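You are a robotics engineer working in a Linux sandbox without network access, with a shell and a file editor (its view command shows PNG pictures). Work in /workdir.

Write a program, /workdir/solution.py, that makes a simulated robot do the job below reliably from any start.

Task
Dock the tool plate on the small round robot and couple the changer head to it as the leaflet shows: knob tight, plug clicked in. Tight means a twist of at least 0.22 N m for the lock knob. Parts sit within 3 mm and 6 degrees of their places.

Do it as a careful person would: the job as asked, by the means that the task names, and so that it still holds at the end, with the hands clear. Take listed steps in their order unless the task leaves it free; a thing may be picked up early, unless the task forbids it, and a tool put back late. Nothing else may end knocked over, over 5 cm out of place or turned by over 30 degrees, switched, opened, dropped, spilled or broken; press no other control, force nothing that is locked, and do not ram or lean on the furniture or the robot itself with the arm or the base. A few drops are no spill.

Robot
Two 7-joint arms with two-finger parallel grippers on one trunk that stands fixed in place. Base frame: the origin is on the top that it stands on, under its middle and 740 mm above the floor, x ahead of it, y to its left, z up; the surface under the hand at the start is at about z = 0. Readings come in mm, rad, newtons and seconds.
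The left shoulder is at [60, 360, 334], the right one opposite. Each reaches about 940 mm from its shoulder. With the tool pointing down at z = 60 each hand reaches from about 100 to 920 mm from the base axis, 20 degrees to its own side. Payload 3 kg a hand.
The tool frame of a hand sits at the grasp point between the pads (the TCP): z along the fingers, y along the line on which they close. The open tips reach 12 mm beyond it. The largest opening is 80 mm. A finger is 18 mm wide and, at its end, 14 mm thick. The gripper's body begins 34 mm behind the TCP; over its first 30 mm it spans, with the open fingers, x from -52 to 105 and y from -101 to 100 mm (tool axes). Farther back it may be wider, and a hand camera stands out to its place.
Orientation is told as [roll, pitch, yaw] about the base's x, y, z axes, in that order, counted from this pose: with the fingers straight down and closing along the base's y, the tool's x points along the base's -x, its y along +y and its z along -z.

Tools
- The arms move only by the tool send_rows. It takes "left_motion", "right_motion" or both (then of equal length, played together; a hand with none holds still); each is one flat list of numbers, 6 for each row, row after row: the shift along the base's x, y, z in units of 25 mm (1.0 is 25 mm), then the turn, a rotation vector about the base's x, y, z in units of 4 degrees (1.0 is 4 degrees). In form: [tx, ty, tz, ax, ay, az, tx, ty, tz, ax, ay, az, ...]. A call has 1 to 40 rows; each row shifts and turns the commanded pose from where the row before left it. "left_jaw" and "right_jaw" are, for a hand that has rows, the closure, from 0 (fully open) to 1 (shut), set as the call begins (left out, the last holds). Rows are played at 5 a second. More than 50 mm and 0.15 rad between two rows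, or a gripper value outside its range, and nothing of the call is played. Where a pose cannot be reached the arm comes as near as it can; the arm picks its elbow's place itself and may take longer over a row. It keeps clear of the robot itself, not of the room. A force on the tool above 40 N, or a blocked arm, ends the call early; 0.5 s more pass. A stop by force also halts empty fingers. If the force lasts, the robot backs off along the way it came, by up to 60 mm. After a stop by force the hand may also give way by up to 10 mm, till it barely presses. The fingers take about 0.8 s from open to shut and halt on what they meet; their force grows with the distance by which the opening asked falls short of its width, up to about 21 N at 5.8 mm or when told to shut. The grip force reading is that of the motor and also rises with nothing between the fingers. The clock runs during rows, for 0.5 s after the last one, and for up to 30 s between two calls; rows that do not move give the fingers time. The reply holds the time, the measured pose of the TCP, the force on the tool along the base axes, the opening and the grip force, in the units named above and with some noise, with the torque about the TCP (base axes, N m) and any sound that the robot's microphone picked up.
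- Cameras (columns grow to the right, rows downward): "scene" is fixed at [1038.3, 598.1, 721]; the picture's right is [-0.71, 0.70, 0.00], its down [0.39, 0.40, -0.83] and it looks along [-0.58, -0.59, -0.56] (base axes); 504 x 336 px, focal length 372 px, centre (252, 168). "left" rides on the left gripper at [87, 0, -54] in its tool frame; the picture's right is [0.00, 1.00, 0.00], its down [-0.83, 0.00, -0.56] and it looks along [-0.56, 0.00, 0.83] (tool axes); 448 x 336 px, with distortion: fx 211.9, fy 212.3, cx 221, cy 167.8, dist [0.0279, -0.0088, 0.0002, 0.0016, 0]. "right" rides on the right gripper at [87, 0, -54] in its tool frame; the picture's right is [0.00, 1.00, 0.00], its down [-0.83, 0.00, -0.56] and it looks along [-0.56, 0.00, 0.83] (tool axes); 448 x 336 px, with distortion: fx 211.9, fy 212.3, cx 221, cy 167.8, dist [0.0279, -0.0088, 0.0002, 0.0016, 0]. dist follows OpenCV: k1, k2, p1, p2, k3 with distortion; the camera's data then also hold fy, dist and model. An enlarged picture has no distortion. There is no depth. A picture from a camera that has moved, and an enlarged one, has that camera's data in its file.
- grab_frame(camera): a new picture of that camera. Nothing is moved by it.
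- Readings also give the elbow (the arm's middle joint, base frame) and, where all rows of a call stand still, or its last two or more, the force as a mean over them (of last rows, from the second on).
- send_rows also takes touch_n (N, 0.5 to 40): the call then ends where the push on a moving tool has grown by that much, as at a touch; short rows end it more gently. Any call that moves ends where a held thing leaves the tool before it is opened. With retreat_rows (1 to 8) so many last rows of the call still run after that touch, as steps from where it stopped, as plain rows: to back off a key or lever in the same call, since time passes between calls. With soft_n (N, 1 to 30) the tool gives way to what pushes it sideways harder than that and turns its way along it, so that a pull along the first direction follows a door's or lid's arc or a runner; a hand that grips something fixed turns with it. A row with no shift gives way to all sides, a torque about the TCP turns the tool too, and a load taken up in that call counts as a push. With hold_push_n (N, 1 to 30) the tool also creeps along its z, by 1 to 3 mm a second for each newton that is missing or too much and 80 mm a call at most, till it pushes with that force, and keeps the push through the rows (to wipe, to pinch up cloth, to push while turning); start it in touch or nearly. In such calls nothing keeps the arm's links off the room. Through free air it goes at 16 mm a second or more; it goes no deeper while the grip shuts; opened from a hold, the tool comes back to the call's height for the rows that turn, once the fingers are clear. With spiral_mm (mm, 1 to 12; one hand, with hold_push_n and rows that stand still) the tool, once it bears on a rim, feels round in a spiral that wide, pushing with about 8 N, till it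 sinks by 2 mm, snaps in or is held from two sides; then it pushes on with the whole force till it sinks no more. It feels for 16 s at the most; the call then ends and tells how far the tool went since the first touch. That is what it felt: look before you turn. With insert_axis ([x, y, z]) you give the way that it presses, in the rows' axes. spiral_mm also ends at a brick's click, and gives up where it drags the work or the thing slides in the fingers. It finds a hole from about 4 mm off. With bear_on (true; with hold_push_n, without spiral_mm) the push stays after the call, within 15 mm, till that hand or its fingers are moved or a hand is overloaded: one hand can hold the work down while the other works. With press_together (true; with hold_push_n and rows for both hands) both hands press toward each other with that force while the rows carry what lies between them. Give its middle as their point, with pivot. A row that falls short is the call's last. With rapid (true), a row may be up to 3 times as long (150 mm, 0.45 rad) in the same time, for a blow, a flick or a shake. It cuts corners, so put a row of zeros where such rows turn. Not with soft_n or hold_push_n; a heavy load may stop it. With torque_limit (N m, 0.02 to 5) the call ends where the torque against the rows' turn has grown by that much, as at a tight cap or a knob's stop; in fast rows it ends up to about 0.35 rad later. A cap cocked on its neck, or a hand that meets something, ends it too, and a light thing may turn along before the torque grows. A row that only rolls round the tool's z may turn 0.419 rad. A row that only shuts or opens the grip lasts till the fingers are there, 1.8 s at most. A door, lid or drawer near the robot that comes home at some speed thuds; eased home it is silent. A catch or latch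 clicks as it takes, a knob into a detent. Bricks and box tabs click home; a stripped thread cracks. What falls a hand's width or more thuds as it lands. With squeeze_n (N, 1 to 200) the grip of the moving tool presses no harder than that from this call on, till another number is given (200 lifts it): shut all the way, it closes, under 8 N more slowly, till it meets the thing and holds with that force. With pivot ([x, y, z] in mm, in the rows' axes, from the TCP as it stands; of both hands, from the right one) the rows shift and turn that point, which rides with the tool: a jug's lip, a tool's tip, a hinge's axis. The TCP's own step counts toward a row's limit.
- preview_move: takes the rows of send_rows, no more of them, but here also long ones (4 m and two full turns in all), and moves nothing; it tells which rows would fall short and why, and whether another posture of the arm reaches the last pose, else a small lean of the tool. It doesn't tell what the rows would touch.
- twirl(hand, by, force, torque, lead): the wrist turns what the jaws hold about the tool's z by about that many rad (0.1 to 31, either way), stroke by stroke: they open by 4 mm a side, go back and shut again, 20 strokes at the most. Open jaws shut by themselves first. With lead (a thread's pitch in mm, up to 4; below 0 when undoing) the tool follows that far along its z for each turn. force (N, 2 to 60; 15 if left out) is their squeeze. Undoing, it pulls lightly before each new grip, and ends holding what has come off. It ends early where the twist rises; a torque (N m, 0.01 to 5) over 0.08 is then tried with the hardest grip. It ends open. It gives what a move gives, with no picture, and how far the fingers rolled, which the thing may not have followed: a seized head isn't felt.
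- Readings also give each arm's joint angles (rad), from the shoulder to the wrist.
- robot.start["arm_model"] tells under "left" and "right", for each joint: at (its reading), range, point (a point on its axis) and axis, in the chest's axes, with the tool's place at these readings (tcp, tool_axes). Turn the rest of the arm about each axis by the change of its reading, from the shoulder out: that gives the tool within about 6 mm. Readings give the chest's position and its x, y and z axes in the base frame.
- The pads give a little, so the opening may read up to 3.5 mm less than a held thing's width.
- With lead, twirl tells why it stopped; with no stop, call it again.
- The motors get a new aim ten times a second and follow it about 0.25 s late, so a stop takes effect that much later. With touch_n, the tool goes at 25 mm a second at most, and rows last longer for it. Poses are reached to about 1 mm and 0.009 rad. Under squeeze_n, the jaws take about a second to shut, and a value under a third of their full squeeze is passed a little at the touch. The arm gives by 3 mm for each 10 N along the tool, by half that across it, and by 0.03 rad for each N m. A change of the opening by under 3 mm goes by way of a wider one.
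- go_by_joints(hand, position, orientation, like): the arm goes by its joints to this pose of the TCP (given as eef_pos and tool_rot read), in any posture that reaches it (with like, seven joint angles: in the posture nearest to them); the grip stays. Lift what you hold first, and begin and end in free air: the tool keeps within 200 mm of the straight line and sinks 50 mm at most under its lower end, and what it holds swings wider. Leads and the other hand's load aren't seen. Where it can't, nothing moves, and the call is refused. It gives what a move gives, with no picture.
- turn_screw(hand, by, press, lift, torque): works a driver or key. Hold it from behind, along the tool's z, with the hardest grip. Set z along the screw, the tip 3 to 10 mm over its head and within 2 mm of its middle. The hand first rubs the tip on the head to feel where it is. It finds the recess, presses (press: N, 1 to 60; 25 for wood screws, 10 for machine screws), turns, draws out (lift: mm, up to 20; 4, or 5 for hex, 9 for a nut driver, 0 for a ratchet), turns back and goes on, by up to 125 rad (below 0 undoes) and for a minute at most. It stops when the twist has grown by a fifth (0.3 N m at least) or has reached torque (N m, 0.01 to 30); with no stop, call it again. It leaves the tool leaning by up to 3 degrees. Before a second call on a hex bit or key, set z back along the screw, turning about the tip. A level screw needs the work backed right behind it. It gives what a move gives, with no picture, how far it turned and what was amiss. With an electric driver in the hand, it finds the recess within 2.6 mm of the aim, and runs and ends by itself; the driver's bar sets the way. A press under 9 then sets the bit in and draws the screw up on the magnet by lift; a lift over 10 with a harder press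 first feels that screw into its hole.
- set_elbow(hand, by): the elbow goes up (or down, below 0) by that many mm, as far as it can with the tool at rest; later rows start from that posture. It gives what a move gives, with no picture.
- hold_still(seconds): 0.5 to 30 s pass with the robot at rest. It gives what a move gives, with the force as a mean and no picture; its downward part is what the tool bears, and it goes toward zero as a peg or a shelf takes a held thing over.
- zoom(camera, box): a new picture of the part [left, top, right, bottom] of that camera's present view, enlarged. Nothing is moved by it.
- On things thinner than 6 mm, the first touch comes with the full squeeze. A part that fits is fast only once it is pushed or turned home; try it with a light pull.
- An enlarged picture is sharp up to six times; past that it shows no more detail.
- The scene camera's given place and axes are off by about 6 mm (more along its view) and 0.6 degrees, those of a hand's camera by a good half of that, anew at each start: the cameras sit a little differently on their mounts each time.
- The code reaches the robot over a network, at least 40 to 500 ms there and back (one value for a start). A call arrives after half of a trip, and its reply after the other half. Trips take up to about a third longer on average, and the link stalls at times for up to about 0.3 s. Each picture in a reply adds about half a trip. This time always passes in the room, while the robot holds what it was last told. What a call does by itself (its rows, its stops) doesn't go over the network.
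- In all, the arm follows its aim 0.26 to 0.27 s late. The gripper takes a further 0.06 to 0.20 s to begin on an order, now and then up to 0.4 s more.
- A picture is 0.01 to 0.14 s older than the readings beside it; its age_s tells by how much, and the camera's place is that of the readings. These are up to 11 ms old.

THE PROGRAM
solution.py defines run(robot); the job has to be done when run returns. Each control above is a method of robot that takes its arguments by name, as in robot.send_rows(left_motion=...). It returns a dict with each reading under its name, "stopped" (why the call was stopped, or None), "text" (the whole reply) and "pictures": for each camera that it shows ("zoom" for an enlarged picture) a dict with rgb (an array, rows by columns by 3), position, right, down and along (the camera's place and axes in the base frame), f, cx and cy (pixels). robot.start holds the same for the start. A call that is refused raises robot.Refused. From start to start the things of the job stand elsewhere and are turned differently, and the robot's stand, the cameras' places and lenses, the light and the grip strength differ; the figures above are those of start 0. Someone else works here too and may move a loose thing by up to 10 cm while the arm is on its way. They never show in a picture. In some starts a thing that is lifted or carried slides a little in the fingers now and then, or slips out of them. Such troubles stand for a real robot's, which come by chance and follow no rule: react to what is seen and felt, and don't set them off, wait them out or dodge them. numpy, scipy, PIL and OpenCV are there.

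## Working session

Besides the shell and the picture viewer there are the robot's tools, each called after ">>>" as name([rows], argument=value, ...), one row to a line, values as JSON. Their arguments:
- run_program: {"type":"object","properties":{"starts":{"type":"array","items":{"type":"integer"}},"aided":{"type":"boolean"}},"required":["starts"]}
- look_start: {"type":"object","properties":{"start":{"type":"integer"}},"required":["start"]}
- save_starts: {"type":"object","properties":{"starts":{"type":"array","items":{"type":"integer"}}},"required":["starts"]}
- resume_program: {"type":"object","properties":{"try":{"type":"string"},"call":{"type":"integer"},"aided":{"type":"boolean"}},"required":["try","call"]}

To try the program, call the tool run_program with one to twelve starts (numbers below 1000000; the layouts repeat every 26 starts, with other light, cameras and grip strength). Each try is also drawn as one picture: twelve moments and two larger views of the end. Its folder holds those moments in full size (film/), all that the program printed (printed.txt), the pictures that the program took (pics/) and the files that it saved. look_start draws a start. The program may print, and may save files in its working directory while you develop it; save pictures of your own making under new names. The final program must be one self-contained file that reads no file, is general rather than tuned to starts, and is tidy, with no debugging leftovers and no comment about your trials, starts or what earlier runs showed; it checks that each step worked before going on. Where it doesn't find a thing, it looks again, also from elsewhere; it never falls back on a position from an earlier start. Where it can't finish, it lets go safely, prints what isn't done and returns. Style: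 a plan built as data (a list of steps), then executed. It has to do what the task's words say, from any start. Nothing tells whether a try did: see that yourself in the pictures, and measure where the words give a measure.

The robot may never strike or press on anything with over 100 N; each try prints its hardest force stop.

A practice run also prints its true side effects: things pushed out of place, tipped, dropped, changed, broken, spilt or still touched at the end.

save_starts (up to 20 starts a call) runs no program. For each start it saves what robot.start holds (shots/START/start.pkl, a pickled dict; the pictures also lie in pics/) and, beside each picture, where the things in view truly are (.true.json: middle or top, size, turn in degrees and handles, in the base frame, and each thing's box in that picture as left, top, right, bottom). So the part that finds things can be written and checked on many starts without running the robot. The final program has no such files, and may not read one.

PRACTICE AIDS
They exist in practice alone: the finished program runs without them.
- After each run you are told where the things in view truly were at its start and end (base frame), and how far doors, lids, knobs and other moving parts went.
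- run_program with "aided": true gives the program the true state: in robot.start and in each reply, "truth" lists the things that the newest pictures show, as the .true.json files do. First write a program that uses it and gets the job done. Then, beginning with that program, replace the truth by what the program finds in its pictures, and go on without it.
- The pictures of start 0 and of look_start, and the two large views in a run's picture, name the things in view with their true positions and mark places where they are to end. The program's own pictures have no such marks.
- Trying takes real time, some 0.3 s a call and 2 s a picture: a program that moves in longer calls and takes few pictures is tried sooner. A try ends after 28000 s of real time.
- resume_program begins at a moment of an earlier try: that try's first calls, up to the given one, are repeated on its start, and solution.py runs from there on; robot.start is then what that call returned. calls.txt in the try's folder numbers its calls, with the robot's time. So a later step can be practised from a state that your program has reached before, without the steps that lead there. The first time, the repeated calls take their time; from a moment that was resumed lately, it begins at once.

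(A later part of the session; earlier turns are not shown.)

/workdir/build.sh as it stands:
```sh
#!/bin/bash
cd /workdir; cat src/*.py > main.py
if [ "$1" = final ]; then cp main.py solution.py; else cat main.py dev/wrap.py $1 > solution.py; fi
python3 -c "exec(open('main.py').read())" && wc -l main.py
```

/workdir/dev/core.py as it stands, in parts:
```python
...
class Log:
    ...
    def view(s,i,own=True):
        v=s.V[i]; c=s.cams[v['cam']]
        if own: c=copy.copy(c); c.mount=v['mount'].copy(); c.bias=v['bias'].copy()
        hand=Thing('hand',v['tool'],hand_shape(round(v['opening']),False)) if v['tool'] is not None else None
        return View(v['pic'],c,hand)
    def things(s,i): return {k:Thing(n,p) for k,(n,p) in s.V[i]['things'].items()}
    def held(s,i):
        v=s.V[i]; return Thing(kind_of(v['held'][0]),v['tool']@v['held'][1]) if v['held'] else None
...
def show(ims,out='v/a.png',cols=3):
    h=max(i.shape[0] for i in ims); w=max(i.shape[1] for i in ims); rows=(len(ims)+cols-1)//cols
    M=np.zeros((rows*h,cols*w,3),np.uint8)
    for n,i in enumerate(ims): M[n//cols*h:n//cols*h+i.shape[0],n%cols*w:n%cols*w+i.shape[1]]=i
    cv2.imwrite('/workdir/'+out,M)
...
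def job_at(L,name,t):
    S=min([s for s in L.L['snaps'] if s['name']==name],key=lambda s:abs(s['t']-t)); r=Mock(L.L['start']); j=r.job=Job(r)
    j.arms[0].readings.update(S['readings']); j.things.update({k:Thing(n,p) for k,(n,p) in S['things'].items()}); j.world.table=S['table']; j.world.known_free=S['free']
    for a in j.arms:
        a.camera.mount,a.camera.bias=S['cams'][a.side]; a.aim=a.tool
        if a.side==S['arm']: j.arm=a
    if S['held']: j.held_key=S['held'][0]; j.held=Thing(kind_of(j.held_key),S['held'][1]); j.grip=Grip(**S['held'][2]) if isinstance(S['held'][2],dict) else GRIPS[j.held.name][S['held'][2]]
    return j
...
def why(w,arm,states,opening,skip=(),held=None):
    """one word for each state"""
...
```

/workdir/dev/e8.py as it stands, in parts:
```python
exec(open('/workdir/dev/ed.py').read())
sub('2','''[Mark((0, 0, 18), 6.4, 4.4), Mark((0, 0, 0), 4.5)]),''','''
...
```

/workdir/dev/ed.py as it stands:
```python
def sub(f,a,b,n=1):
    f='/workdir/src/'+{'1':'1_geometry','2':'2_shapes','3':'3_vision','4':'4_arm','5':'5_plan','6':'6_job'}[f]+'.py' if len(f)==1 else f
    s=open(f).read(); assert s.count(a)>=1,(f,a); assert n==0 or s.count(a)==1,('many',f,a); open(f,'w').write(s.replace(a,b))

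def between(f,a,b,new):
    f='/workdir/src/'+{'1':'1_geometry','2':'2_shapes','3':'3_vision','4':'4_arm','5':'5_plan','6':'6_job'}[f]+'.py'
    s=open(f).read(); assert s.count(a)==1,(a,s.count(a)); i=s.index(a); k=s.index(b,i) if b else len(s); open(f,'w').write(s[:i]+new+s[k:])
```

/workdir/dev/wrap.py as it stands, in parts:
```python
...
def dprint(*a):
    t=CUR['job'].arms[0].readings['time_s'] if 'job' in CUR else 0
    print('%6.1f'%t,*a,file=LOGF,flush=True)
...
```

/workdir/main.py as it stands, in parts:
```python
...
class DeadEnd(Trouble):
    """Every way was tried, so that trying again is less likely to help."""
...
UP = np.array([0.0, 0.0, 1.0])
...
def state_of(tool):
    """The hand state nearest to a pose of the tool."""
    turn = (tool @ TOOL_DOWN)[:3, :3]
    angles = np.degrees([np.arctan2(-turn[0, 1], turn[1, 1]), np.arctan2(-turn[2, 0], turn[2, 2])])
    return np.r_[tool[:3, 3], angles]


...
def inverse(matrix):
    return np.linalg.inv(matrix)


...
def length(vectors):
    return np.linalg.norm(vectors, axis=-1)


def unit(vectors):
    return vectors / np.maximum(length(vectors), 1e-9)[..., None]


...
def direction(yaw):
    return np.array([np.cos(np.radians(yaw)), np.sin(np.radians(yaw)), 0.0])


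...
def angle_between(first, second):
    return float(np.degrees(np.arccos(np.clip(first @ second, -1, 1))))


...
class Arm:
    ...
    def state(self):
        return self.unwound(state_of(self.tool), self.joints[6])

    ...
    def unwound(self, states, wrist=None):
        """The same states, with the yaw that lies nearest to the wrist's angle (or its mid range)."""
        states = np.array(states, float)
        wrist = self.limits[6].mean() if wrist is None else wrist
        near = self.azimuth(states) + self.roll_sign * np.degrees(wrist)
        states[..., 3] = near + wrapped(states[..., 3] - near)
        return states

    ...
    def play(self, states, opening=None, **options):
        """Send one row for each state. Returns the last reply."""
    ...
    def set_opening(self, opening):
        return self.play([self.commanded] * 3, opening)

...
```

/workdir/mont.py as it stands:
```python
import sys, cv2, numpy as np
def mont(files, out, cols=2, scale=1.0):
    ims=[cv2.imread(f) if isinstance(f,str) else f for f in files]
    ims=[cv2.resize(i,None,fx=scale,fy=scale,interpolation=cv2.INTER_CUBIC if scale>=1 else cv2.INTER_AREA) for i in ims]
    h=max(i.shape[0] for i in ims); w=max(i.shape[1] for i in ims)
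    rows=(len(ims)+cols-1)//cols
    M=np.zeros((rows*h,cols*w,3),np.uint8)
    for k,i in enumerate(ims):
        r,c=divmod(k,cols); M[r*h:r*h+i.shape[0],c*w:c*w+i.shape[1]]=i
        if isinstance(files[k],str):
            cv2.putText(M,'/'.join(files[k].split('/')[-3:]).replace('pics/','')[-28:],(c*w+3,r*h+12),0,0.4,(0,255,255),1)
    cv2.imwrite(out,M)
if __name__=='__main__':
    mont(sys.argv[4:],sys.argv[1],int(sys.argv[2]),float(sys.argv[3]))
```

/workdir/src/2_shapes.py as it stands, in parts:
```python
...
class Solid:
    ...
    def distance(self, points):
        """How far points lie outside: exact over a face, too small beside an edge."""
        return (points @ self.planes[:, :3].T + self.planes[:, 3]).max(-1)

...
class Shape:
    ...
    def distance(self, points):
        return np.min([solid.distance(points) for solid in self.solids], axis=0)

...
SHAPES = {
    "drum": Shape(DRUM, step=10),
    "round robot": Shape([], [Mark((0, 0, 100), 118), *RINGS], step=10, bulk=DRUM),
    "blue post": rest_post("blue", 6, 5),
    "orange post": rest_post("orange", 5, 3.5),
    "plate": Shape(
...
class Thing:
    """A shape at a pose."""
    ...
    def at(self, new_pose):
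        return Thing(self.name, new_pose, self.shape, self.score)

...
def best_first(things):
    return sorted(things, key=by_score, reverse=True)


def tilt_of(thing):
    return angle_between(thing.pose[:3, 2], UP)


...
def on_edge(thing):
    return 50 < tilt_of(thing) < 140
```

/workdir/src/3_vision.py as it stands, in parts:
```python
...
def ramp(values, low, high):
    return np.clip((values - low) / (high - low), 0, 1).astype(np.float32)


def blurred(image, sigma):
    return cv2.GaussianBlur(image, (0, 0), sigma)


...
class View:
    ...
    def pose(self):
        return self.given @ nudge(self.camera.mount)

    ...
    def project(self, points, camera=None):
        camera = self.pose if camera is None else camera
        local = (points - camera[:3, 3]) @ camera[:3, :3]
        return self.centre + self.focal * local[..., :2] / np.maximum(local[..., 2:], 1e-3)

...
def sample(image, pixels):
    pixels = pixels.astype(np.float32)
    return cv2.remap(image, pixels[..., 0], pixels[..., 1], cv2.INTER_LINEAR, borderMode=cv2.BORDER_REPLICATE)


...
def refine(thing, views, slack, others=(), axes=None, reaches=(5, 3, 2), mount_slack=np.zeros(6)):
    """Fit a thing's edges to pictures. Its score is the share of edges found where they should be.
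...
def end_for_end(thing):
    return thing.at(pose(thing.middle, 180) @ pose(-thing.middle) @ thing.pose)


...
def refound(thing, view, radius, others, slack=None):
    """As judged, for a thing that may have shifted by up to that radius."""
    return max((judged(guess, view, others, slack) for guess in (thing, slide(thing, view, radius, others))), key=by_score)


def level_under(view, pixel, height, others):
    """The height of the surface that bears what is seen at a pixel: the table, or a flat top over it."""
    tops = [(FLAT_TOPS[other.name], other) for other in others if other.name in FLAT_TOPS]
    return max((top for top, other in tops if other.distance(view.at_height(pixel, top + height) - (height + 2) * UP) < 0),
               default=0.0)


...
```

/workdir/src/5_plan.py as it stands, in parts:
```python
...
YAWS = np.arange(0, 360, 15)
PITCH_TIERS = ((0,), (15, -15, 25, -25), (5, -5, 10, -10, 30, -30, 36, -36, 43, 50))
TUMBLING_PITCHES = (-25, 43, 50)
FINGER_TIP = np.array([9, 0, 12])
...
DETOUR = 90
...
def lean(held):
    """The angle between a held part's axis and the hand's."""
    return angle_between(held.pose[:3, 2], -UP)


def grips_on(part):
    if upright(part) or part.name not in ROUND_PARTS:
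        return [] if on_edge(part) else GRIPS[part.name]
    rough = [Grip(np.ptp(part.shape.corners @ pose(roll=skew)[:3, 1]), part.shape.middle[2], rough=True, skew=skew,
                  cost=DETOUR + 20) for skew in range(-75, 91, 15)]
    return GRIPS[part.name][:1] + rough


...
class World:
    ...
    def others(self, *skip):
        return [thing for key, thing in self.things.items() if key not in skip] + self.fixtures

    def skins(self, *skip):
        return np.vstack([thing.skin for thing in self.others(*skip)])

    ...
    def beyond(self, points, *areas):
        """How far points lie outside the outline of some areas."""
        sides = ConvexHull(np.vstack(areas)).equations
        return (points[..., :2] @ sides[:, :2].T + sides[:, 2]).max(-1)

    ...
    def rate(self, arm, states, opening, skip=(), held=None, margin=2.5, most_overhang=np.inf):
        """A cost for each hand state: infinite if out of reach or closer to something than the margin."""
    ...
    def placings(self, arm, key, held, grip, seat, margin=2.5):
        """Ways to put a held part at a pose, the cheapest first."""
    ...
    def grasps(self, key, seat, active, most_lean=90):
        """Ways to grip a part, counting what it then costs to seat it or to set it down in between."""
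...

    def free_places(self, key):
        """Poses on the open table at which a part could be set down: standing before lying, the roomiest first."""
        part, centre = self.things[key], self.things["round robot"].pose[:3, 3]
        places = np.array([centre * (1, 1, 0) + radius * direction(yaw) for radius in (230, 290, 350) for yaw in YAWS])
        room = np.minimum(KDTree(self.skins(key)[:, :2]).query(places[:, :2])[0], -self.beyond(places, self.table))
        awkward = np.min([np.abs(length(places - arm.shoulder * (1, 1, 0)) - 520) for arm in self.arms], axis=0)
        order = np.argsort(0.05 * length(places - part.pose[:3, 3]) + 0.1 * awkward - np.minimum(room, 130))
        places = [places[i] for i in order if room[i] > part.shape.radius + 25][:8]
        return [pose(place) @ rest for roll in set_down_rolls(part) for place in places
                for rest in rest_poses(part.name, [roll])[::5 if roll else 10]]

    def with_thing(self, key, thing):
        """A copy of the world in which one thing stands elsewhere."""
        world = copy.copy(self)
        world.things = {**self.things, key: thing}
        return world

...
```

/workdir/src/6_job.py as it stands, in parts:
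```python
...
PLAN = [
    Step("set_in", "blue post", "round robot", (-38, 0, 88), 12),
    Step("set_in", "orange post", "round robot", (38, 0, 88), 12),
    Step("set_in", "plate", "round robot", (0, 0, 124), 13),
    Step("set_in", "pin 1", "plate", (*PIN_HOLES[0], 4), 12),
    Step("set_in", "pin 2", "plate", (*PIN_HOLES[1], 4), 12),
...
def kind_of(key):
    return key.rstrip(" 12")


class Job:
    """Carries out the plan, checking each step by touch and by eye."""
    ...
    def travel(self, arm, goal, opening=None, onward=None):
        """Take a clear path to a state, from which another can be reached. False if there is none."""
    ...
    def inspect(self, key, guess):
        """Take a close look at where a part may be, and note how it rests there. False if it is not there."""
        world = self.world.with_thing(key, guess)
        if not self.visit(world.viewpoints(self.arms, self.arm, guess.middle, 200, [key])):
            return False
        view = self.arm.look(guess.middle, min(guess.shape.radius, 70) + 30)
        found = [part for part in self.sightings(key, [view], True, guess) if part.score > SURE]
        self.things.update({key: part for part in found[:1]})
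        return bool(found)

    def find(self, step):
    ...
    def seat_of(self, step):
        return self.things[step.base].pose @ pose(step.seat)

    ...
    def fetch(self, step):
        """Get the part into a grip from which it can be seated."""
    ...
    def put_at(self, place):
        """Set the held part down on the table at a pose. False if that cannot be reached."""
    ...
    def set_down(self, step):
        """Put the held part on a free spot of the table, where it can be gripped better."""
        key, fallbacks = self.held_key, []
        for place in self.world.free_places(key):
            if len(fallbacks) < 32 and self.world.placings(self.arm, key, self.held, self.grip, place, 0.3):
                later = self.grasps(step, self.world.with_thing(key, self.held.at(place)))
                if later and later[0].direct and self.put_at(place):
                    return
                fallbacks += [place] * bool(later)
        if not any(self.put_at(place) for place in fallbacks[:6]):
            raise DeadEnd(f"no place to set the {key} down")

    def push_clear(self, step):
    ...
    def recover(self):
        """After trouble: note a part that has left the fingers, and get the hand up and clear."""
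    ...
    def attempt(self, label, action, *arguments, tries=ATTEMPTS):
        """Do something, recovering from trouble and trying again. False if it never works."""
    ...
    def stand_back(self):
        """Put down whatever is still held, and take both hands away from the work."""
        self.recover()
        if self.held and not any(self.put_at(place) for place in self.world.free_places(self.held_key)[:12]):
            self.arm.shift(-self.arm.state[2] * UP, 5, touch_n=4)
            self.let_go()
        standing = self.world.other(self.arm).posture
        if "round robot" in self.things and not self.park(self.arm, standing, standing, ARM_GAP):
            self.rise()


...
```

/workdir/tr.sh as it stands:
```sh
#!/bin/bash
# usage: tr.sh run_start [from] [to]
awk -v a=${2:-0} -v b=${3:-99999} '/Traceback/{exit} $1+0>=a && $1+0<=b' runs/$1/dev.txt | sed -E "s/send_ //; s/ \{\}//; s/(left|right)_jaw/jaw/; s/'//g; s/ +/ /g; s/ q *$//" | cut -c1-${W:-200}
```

View /workdir/v/a.png

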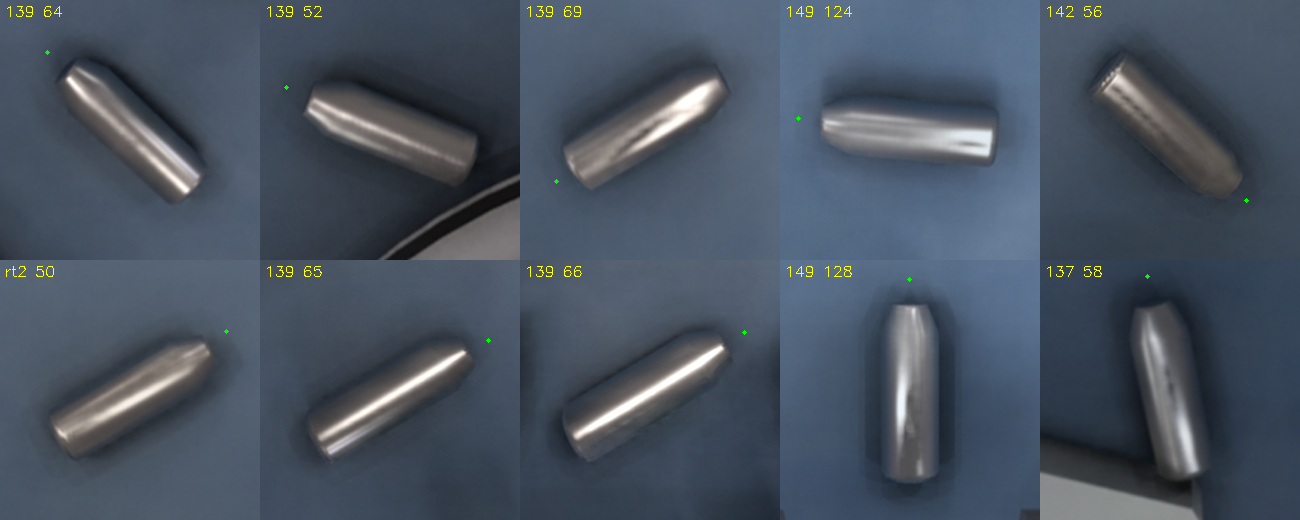

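```bash
cd /workdir && sed -i '/^def both_ways/,$d' dev/a59.py && cat >> dev/a59.py <<'EOF'
def flat(view,gain):
    f=copy.copy(view); f.maps={}; logs=np.log(blurred(view.rgb,0.7)+4); f.rgb=(100+gain*(logs-logs.mean(2,keepdims=True))).astype(np.float32); return f
def fit(t,views,O,n):
    for _ in range(n): t=refine(t,views,[4,4,0,0,0,6],O,reaches=(6,4,2))
    return t
for name,mk,n in (('flat100',lambda v:[flat(v,100)],1),('flat200',lambda v:[flat(v,200)],1),('flat200x2',lambda v:[flat(v,200)],2),('flat400x2',lambda v:[flat(v,400)],2),('both',lambda v:[v,flat(v,200)],2)):
    R=[];t0=time.time();B=[]
    for v,O,f,ax,tag,run,i,c in C:
        if not on_edge(f) or length(f.middle-c)>12: continue
        vs=mk(v); a=fit(f,vs,O,n); b=fit(end_for_end(a),vs,O,n); s=np.sign(a.pose[:3,2]@ax)*(-1 if run.endswith('139') and i in(69,70,71) and ax[0]<0 else 1); R.append((round(float(s*(a.score-b.score)),2),tag[0],run[-3:],i)); B.append(max(a.score,b.score))
    print(name,'%.1f'%((time.time()-t0)/len(R)),len(R),'best',np.percentile(B,[5,50]).round(2),'med',np.median([r[0] for r in R]),[r for r in sorted(R) if r[0]<0.05])
EOF
python3 dev/a59.py
```

```text
flat100 0.1 50 best [0.17 0.26] med 0.025 [(-0.09, 'l', '137', 60), (-0.04, 'l', '142', 63), (-0.03, 'l', '142', 78), (-0.03, 'l', 't11', 39), (-0.02, 'i', '112', 47), (-0.02, 'i', '139', 69), (-0.02, 'l', '112', 49), (-0.02, 'l', '139', 70), (-0.02, 'l', '142', 116), (-0.01, 'i', 't11', 38), (-0.01, 'l', '142', 74), (-0.0, 'i', '139', 52), (0.0, 'l', '112', 43), (-0.0, 'l', '112', 44), (-0.0, 'l', '142', 62), (-0.0, 'l', 'rt2', 52), (0.01, 'i', '142', 61), (0.01, 'i', '149', 124), (0.01, 'l', '112', 48), (0.01, 'l', '139', 65), (0.01, 'l', '139', 71), (0.02, 'i', '112', 37), (0.02, 'i', '112', 42), (0.02, 'i', '142', 114), (0.02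, 'l', 't81', 48), (0.03, 'i', '149', 67), (0.03, 'l', '149', 129), (0.03, 'l', 'rt2', 51), (0.04, 'i', '142', 73), (0.04, 'i', 'rt2', 50), (0.04, 'l', '139', 53)]
flat200 0.1 50 best [0.29 0.47] med 0.07 [(-0.12, 'l', '149', 126), (-0.05, 'l', '142', 63), (-0.05, 'l', '142', 78), (-0.05, 'l', 't11', 39), (-0.03, 'l', '112', 43), (-0.03, 'l', '139', 70), (-0.02, 'l', '137', 60), (-0.02, 'l', '149', 128), (-0.01, 'i', '139', 52), (-0.01, 'i', '139', 69), (-0.01, 'l', 'rt2', 52), (-0.0, 'l', '112', 49), (0.01, 'l', '112', 44), (0.02, 'i', '149', 124), (0.03, 'l', '112', 48), (0.03, 'l', '139', 53), (0.03, 'l', '139', 65), (0.03, 'l', '142', 115), (0.04, 'i', '149', 67), (0.04, 'i', 't11', 38), (0.04, 'l', 'rt2', 51)]
flat200x2 0.2 50 best [0.32 0.47] med 0.055 [(-0.16, 'l', '149', 126), (-0.08, 'l', '139', 70), (-0.06, 'l', '142', 63), (-0.06, 'l', '142', 78), (-0.06, 'l', 't11', 39), (-0.05, 'l', '112', 43), (-0.04, 'l', 'rt2', 52), (-0.01, 'i', '139', 52), (-0.01, 'i', '139', 69), (-0.01, 'l', '137', 60), (-0.0, 'l', '112', 49), (0.0, 'l', '142', 62), (0.02, 'i', '149', 124), (0.02, 'l', 't81', 48), (0.03, 'l', '139', 53), (0.03, 'l', '139', 65), (0.03, 'l', '142', 115), (0.03, 'l', 'rt2', 51), (0.04, 'i', 't11', 38), (0.04, 'l', '112', 48), (0.04, 'l', '142', 116)]
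flat400x2 0.2 50 best [0.4  0.59] med 0.1 [(-0.17, 'l', 'rt2', 52), (-0.1, 'l', 't11', 39), (-0.05, 'l', '142', 63), (-0.05, 'l', '142', 78), (-0.01, 'l', '112', 49), (0.0, 'l', 'rt2', 51), (0.01, 'i', '139', 52), (0.01, 'l', '112', 44), (0.02, 'l', '137', 60), (0.02, 'l', '142', 115), (0.02, 'l', '149', 126), (0.03, 'l', '112', 48), (0.03, 'l', '139', 70), (0.04, 'i', '112', 47), (0.04, 'l', '142', 116), (0.04, 'l', 't81', 48)]
both 0.3 50 best [0.42 0.61] med 0.125 [(-0.07, 'l', 't11', 39), (-0.06, 'l', '142', 78), (-0.05, 'l', '137', 60), (-0.04, 'l', '142', 63), (0.0, 'i', '139', 69), (-0.0, 'l', '112', 48), (0.0, 'l', 't81', 48), (0.01, 'l', '112', 49), (0.01, 'l', 'rt2', 51), (0.03, 'l', '139', 70), (0.04, 'i', '139', 52), (0.04, 'l', '112', 44)]
```

```bash
cd /workdir && sed -i '/^def flat/,$d' dev/a59.py && cat >> dev/a59.py <<'EOF'
def patch(t,v):
    axis=t.pose[:3,2]; side=unit(np.cross(axis,v.eye-t.middle)); s,w=np.meshgrid(np.arange(-25,25.1,.5),np.arange(-11,11.1,.5))
    return sample(v.rgb,v.project(t.middle+s[...,None]*axis+w[...,None]*side)),s,w
def pointing(t,v,mode):
    p,s,w=patch(t,v); logs=np.log(p+8); logs-=np.median(logs[np.abs(w)>9],axis=0)
    red=np.abs(logs[...,0]-logs[...,2]); lum=logs.mean(2)
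    if mode==0: o=red
    if mode==1: o=np.maximum(ramp(red,.08,.25),ramp(lum,.05,.3))
    if mode==2: o=ramp(red/np.median(red[(abs(w)<4)&(abs(s)<14)]),.3,.8)
    if mode==3: o=np.maximum(ramp(red/np.median(red[(abs(w)<4)&(abs(s)<14)]),.3,.8),ramp(lum,.05,.3))
    o=o.astype(np.float32)
    best=[]
    for sg in (1,-1):
        c=[]
        for r in (0,.7):
            tm=ramp(-np.maximum(SHAPES['pin'].distance(np.dstack([w,0*w,18+sg*s]))+0,SHAPES['pin'].distance(np.dstack([abs(w)+r,0*w,18+sg*s]))),-.7,.7)[5:-5,8:-8]
            c.append(cv2.matchTemplate(o,tm,cv2.TM_CCOEFF_NORMED).max())
        best.append(max(c))
    return best[0]-best[1],o
ims=[]
for mode in range(4):
    R=[]
    for v,O,f,ax,tag,run,i,c in C:
        if not on_edge(f) or length(f.middle-c)>12: continue
        f=refound(refound(f,v,5,O),v,5,O); ang=angle_between(f.pose[:3,2],unit(v.eye-f.middle))
        if abs(ang-90)>40: continue
        d,o=pointing(f,v,mode); s=np.sign(f.pose[:3,2]@ax)*(-1 if run.endswith('139') and i in(69,70,71) and ax[0]<0 else 1); R.append((round(float(s*d),3),tag[0],run[-3:],i,round(ang)))
        if mode==3: ims.append(cv2.resize(cv2.cvtColor((255*o[:,::int(s)]).astype(np.uint8),cv2.COLOR_GRAY2BGR),None,fx=1.5,fy=1.5))
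    print(mode,len(R),'med',np.median([r[0] for r in R]),sorted(R)[:6])
show(ims,cols=7)
EOF
python3 dev/a59.py
```

```text
0 41 med 0.025 [(-0.01, 'l', '149', 129, 111), (0.002, 'l', '149', 125, 121), (0.008, 'i', '139', 52, 102), (0.01, 'i', '139', 64, 105), (0.012, 'l', 'rt2', 52, 93), (0.016, 'i', '139', 69, 101)]
1 41 med 0.03 [(-0.02, 'l', '149', 129, 111), (-0.004, 'l', '112', 39, 114), (-0.003, 'i', '139', 52, 102), (0.012, 'l', '149', 128, 103), (0.015, 'i', '139', 64, 105), (0.016, 'l', '149', 125, 121)]
2 41 med 0.025 [(-0.011, 'l', '149', 129, 111), (0.0, 'l', '149', 125, 121), (0.005, 'i', '139', 52, 102), (0.012, 'i', '139', 64, 105), (0.012, 'l', '139', 66, 81), (0.015, 'l', 'rt2', 52, 93)]
3 41 med 0.025 [(-0.021, 'l', '149', 129, 111), (-0.007, 'l', '112', 39, 114), (-0.004, 'i', '139', 52, 102), (0.009, 'l', '149', 128, 103), (0.011, 'l', '139', 66, 81), (0.013, 'l', '149', 125, 121)]
```

View /workdir/v/a.png

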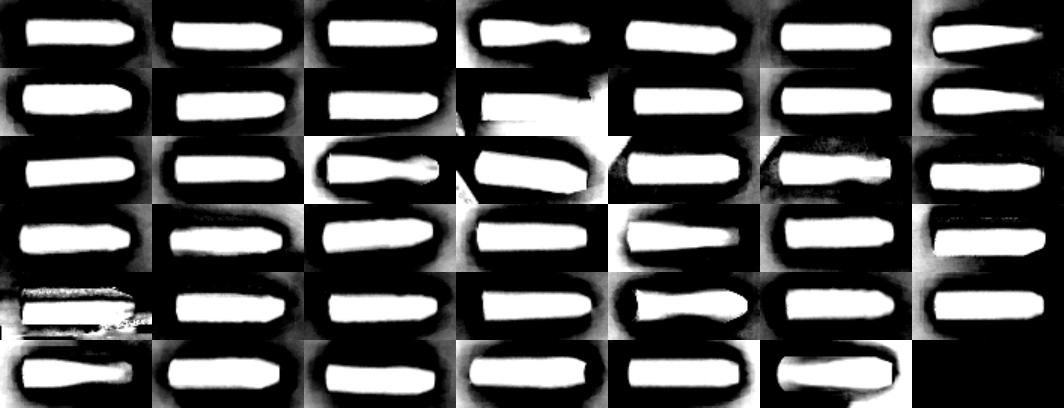

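```bash
cd /workdir && cat > dev/e9.py <<'EOF'
exec(open('/workdir/dev/ed.py').read())
sub('3','''def level_under(''','''def tip_ahead(pin, view):
    """A lying pin, turned end for end if its patch of colour tapers the other way. Its edges are too faint to tell."""
    axis = pin.pose[:3, 2]
    across, along = np.mgrid[-11:11.1:0.5, -25:25.1:0.5][..., None]
    points = pin.middle + along * axis + across * unit(np.cross(axis, view.eye - pin.middle))
    chroma = sample(view.chroma, view.project(points))
    tinge = length(chroma - np.median(chroma[[0, -1]], axis=(0, 1))).astype(np.float32)
    stencil = ramp(-pin.distance(points), -0.4, 1.0)[5:-5, 8:-8]
    ahead, behind = (cv2.matchTemplate(tinge, each, cv2.TM_CCOEFF_NORMED).max() for each in (stencil, stencil[:, ::-1]))
    return pin if ahead > behind else end_for_end(pin)


def level_under(''')
sub('6','''        self.things.update({key: part for part in found[:1]})
        return bool(found)
''','''        for part in found[:1]:
            if part.name == "pin" and on_edge(part):
                part = tip_ahead(refound(part, view, 5, world.others(key)), view)
            self.things[key] = part
        return bool(found)
''')
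EOF
python3 dev/e9.py; sed -i '/^def patch/,$d' dev/a59.py && cat >> dev/a59.py <<'EOF'
R=[]
for v,O,f,ax,tag,run,i,c in C:
    if not on_edge(f) or length(f.middle-c)>12 or tag!='inspect': continue
    sg=(-1 if run.endswith('139') and i in(69,70,71) and ax[0]<0 else 1)
    R.append((run[-3:],i,[int(sg*np.sign(tip_ahead(refound(g,v,5,O),v).pose[:3,2]@ax)) for g in (f,end_for_end(f))]))
print(len(R),[r for r in R if min(r[2])<0])
EOF
python3 dev/a59.py; printf "025_start133\n025_start134\n025_start149\n025_start132\n025_start141\n025_start137\n" > dev/resume.txt; ./build.sh dev/resume.py
```

```text
16 []
2160 main.py
```

>>> resume_program(try="025_start134", call=349, aided=true)

```text
start 134: the program ran to its end; ended at 978 s after 183 calls; force stops 0; side effects: none; picture: runs/026_start134/film.png
truly, at the start (base frame, mm): blue rest post middle [499.0, -17.0, 25.0], turned -69.0 degrees; orange rest post middle [173.0, -120.0, 25.0], turned 177.0 degrees; guide pin middle [252.0, 43.0, 18.0], turned 161.0 degrees; guide pin middle [490.0, 146.0, 18.0], turned 177.0 degrees; changer head middle [489.0, -487.0, 13.0], turned -37.0 degrees; lock knob middle [150.0, -192.0, 9.0], turned 64.0 degrees; code plug middle [440.0, 59.0, 22.0], turned 35.0 degrees; leaflet middle [669.0, -50.0, 133.0], turned -103.0 degrees; small round robot middle [380.0, -200.0, 50.0], turned -90.0 degrees; peg holder middle [360.0, 70.0, 9.0], turned -90.0 degrees
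truly, at the end (base frame, mm): blue rest post middle [380.0, -165.0, 114.0], turned 78.0 degrees; orange rest post middle [169.0, -75.0, 10.0], turned -149.0 degrees; oval tool plate middle [378.0, -210.0, 141.0], turned -91.0 degrees; guide pin middle [173.0, -455.0, 6.0], turned -85.0 degrees; guide pin middle [443.0, -240.0, 106.0], turned -172.0 degrees; changer head middle [332.0, 4.0, 32.0], turned -75.0 degrees; lock knob middle [159.0, -139.0, 9.0], turned 119.0 degrees; code plug middle [440.0, 59.0, 22.0], turned 35.0 degrees; peg holder middle [359.0, 75.0, 9.0], turned -93.0 degrees; small round robot middle [380.0, -200.0, 50.0], turned -90.0 degrees
resumed (np.float64(3.2399999999999833), '025_start134', 626.6)
knob: no good grip on the knob
knob: no place to set the knob down
knob: no place to set the knob down
knob: no place to set the knob down
Not done: knob
cpu 140 s 230 MB
```

```bash
cd /workdir && W=150 ./tr.sh 026_start134 | grep -E "=> (inspect|approach|look_in_hand)|TROUBLE|set_down|touch_n: 3" | grep -v "TROUBLE \(line_up\|screw_on\)" | head -36
```

```text
 627.8 => inspect knob@[194.9, -188.8, 18.0] y0.0 t180.0 s0.61 cpu 1.2
 658.4 => approach left c123 [195.0, -189.0, 17.0, -225.0, 43.0] w35 dFalse cpu 1.4
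 667.4 set_down knob
 680.3 => approach left c27 [158.0, -140.0, 17.0, -165.0, 43.0] wNone dTrue cpu 0.9
 680.3 => look_in_hand knob@[0.1, 0.5, -0.6] y-0.0 t43.1 s0.82 lean 136.9 cpu 1.3
 680.3 l 17 {touch_n: 3} [158.3, -140.3, 16.6] [0.2, 43.3, -164.8] F [-0.2, -0.4, 0.7] w 34.1 q [1.5, 0.6, 0.1, 2.1, -1.0, 1.0, -0.5] TOUCH 
 688.3 => set_down cpu 8.8
 705.7 => approach left c121 [158.0, -140.0, 14.0, -150.0, 0.0] w26.160630502178684 dFalse cpu 0.9
 714.3 set_down knob
 723.0 => approach left c1 [158.0, -140.0, 14.0, -150.0, 0.0] wNone dTrue cpu 0.3
 723.0 l 17 {touch_n: 3} [157.4, -140.4, 13.7] [-0.1, -0.1, -149.8] F [0.1, -0.9, 0.4] w 35.4 q [1.1, 0.6, 0.3, 2.3, -0.4, 0.3, -0.9] TOUCH 
 729.6 => set_down cpu 7.9
 739.9 => inspect knob@[158.1, -139.7, 18.0] y180.0 t180.0 s0.72 cpu 1.5
 745.1 => approach left c121 [158.0, -140.0, 14.0, -240.0, 0.0] w26.160630502178684 dFalse cpu 0.2
 753.3 set_down knob
 765.2 => approach left c1 [158.0, -140.0, 15.0, -150.0, 0.0] wNone dTrue cpu 0.4
 765.2 l 18 {touch_n: 3} [156.9, -140.8, 14.9] [0.1, 0.1, -150.3] F [0.1, 0.5, 0.6] w 35.6 q [1.6, 0.5, -0.1, 2.3, 0.2, 0.3, -1.4] TOUCH 
 771.8 => set_down cpu 8.5
 780.7 => inspect knob@[156.8, -140.6, 18.0] y180.0 t180.0 s0.72 cpu 1.5
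 786.4 => approach left c121 [157.0, -141.0, 14.0, -240.0, 0.0] w26.160630502178684 dFalse cpu 0.2
 795.2 set_down knob
 807.7 => approach left c1 [158.0, -140.0, 14.0, -150.0, 0.0] wNone dTrue cpu 0.2
 807.7 l 18 {touch_n: 3} [158.3, -141.0, 14.5] [-0.1, 0.7, -150.2] F [0.2, 0.0, -0.8] w 35.3 q [1.8, 0.6, -0.4, 2.3, 0.5, 0.4, -1.6] TOUCH 
 814.3 => set_down cpu 9.0
 825.8 => inspect knob@[158.1, -140.5, 18.0] y180.0 t180.0 s0.69 cpu 1.2
 830.7 => approach left c121 [158.0, -140.0, 14.0, -240.0, 0.0] w26.160630502178684 dFalse cpu 0.2
 838.5 set_down knob
 851.3 => approach left c1 [158.0, -140.0, 14.0, -150.0, 0.0] wNone dTrue cpu 0.3
 851.3 l 18 {touch_n: 3} [158.6, -140.9, 14.2] [-0.1, 0.3, -149.7] F [-0.8, 0.0, 0.9] w 35.2 q [1.5, 0.5, -0.1, 2.3, 0.2, 0.3, -1.4] TOUCH 
 858.0 => set_down cpu 9.3
 866.5 => inspect knob@[158.6, -140.7, 18.0] y180.0 t180.0 s0.68 cpu 1.3
 871.2 => approach left c121 [159.0, -141.0, 14.0, -240.0, 0.0] w26.160630502178684 dFalse cpu 0.2
 879.1 set_down knob
 890.9 => approach left c1 [158.0, -140.0, 14.0, -150.0, 0.0] wNone dTrue cpu 0.3
 890.9 l 18 {touch_n: 3} [157.1, -140.2, 14.0] [0.2, 0.3, -150.2] F [0.1, 0.3, 0.6] w 35.4 q [1.8, 0.6, -0.3, 2.3, 0.5, 0.3, -1.6] TOUCH 
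 898.0 => set_down cpu 8.1
```

```bash
cd /workdir && cat > dev/a61.py <<'EOF'
exec(open('/workdir/dev/core.py').read())
L=Log('026_start134'); j=job_at(L,'set_down',667.4); w=j.world; arm=j.arm; print(lean(j.held),j.held.pose[:3,3])
P=w.free_places('knob'); print(len(P),np.unique(np.round([p[:2,3]+p[:2,2]*9 for p in P if abs(p[2,2])>.99]),axis=0).tolist())
n=0
for p in P:
    if abs(angle_between(p[:3,2],UP)-110)<1 and n<18:
        n+=1; tools=[p@pose(yaw=y)@inverse(j.held.pose) for y in YAWS]; st=[state_of(t) for t in tools if abs(t[2,1])<.15 and t[2,2]<-.3]
        st=arm.unwound(st); print(st.round().tolist(),why(w,arm,st,47,['knob']))
EOF
python3 dev/a61.py
```

```text
136.91351663811284 [ 1.06125802  0.         -0.92415793]
256 [[158.0, -140.0], [380.0, -549.0], [455.0, -479.0], [471.0, -537.0], [525.0, -450.0], [555.0, -502.0], [585.0, -404.0], [628.0, -447.0]]
[[585.0, -406.0, 22.0, -90.0, -27.0]] reach
[[586.0, -405.0, 22.0, -30.0, -27.0]] reach
[[586.0, -404.0, 22.0, 30.0, -27.0]] reach
[[585.0, -403.0, 22.0, -270.0, -27.0]] reach
[[584.0, -404.0, 22.0, -210.0, -27.0]] reach
[[584.0, -405.0, 22.0, -150.0, -27.0]] reach
[[555.0, -504.0, 22.0, -90.0, -27.0]] reach
[[556.0, -503.0, 22.0, -30.0, -27.0]] reach
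[[556.0, -502.0, 22.0, 30.0, -27.0]] reach
[[555.0, -501.0, 22.0, -270.0, -27.0]] reach
[[554.0, -502.0, 22.0, -210.0, -27.0]] reach
[[554.0, -503.0, 22.0, -150.0, -27.0]] reach
[[525.0, -452.0, 22.0, -90.0, -27.0]] reach
[[526.0, -451.0, 22.0, -30.0, -27.0]] reach
[[526.0, -450.0, 22.0, 30.0, -27.0]] reach
[[525.0, -449.0, 22.0, -270.0, -27.0]] reach
[[524.0, -450.0, 22.0, -210.0, -27.0]] reach
[[524.0, -451.0, 22.0, -150.0, -27.0]] reach
```

```bash
cd /workdir && cat > dev/e9.py <<'EOF'
exec(open('/workdir/dev/ed.py').read())
sub('5','TUMBLING_PITCHES = (-25, 43, 50)','TUMBLING_PITCHES = (-25, 50)')
sub('5','cost=DETOUR + 20) for skew','cost=DETOUR + 50) for skew')
sub('5','''    def free_places(self, key):
        """Poses on the open table at which a part could be set down: standing before lying, the roomiest first."""
''','''    def free_places(self, arm, key):
        """Poses on the open table at which an arm could set a part down: standing before lying, the roomiest first."""
''')
sub('5','''        room = np.minimum(KDTree''','''        places = places[length(places - arm.shoulder * (1, 1, 0)) < 820]
        room = np.minimum(KDTree''')
sub('5','''places - arm.shoulder * (1, 1, 0)) - 520) for arm in self.arms]''','''places - each.shoulder * (1, 1, 0)) - 520) for each in self.arms]''')
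sub('6','self.world.free_places(self.held_key)','self.world.free_places(self.arm, self.held_key)')
between('6','''        key, fallbacks = self.held_key, []''','''            raise DeadEnd(f"no place''','''        key, fallbacks = self.held_key, []
        for place in self.world.free_places(self.arm, key):
            if len(fallbacks) < 32 and self.world.placings(self.arm, key, self.held, self.grip, place, 0.3):
                there = self.held.at(place)
                for later in self.grasps(step, self.world.with_thing(key, there))[:1]:
                    if later.direct and self.put_at(place):
                        return
                    fallbacks.append(replace(there, score=-later.cost - 2 * tilt_of(there)))
        if not any(self.put_at(there.pose) for there in best_first(fallbacks)[:6]):
''')
EOF
python3 dev/e9.py; cat > dev/drops.py <<'EOF'

# ======================= DEV: repeated drops of one part
def _run(spy):
    import os
    seed=int(abs(spy.start['left_eef_pos'][0])*1000+abs(spy.start['right_eef_pos'][1])*10+spy.start['pictures']['scene']['rgb'].sum()%997); rng=np.random.default_rng(seed)
    kinds=open('/workdir/dev/drops.txt').read().split(','); key=kinds[seed%len(kinds)].strip(); step=[s for s in PLAN if s.part==key][0]; print('TEST',key)
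    job=Job(spy)
    def truth():
        return [(x['centre'],x['tilt']) for x in job.scene.robot.zoom(camera='scene',box=[0,0,504,336])['truth']+job.scene.robot.zoom(camera=job.arm.side,box=[2,2,446,334])['truth'] if kind_of(key) in x['name'].replace('rest ','')][:2]
    try:
        job.attempt('survey',job.prepare,tries=3)
        pre={'plate':2,'head':5}.get(key,0)
        for s in PLAN[:pre]: job.attempt(s.part,getattr(job,s.action),s)
        virtual={'plate':Thing('plate',job.seat_of(PLAN[2]))}; virtual['head']=Thing('head',virtual['plate'].pose@pose((0,0,16)))
        if step.base not in job.things: job.things[step.base]=virtual[step.base]
        for n in range(6):
            t0=job.arm.readings['time_s']
            ok=job.attempt(key,lambda:job.held or job.fetch(step)); print('fetch',n,ok,'%.0f s'%(job.arm.readings['time_s']-t0))
            if not ok or n==5: break
            def drop():
                arm=job.arm; over=key in('plate','head') and rng.random()<.6
                for _ in range(60):
                    c=job.centre+(rng.uniform(30,135) if over else rng.uniform(150,260))*direction(rng.uniform(0,360))
                    if not over and (job.world.beyond(c,job.world.table)>-150 or length(job.world.skins(key)[:,:2]-c[:2]).min()<25): continue
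                    goal=arm.unwound([*c[:2],rng.uniform(190,240),rng.uniform(0,360),rng.choice([0,0,-30,45]) if key=='knob' else 0])
                    if np.isfinite(job.world.rate(arm,goal[None],arm.opening,[key],job.held,5,10)[0]) and job.travel(arm,goal): break
                dprint('FORCED DROP',key,arm.state.round()); d=direction(rng.uniform(0,360))*25
                arm.play([arm.commanded+np.r_[d*k,0,0] for k in (1,2,3)],job.grip.width+8); arm.set_opening(0); job.recover()
            try: drop()
            except Trouble as t: print('drop:',t); job.recover()
            print(' dropped',truth())
        if job.held and pre: print('seated',job.attempt(key,getattr(job,step.action),step))
    finally:
        job.attempt("hands clear", job.stand_back, tries=2)
EOF
echo "knob,plate,head,knob,plate,head,pin 1" > dev/drops.txt; ./build.sh dev/drops.py
```

```text
2162 main.py
```

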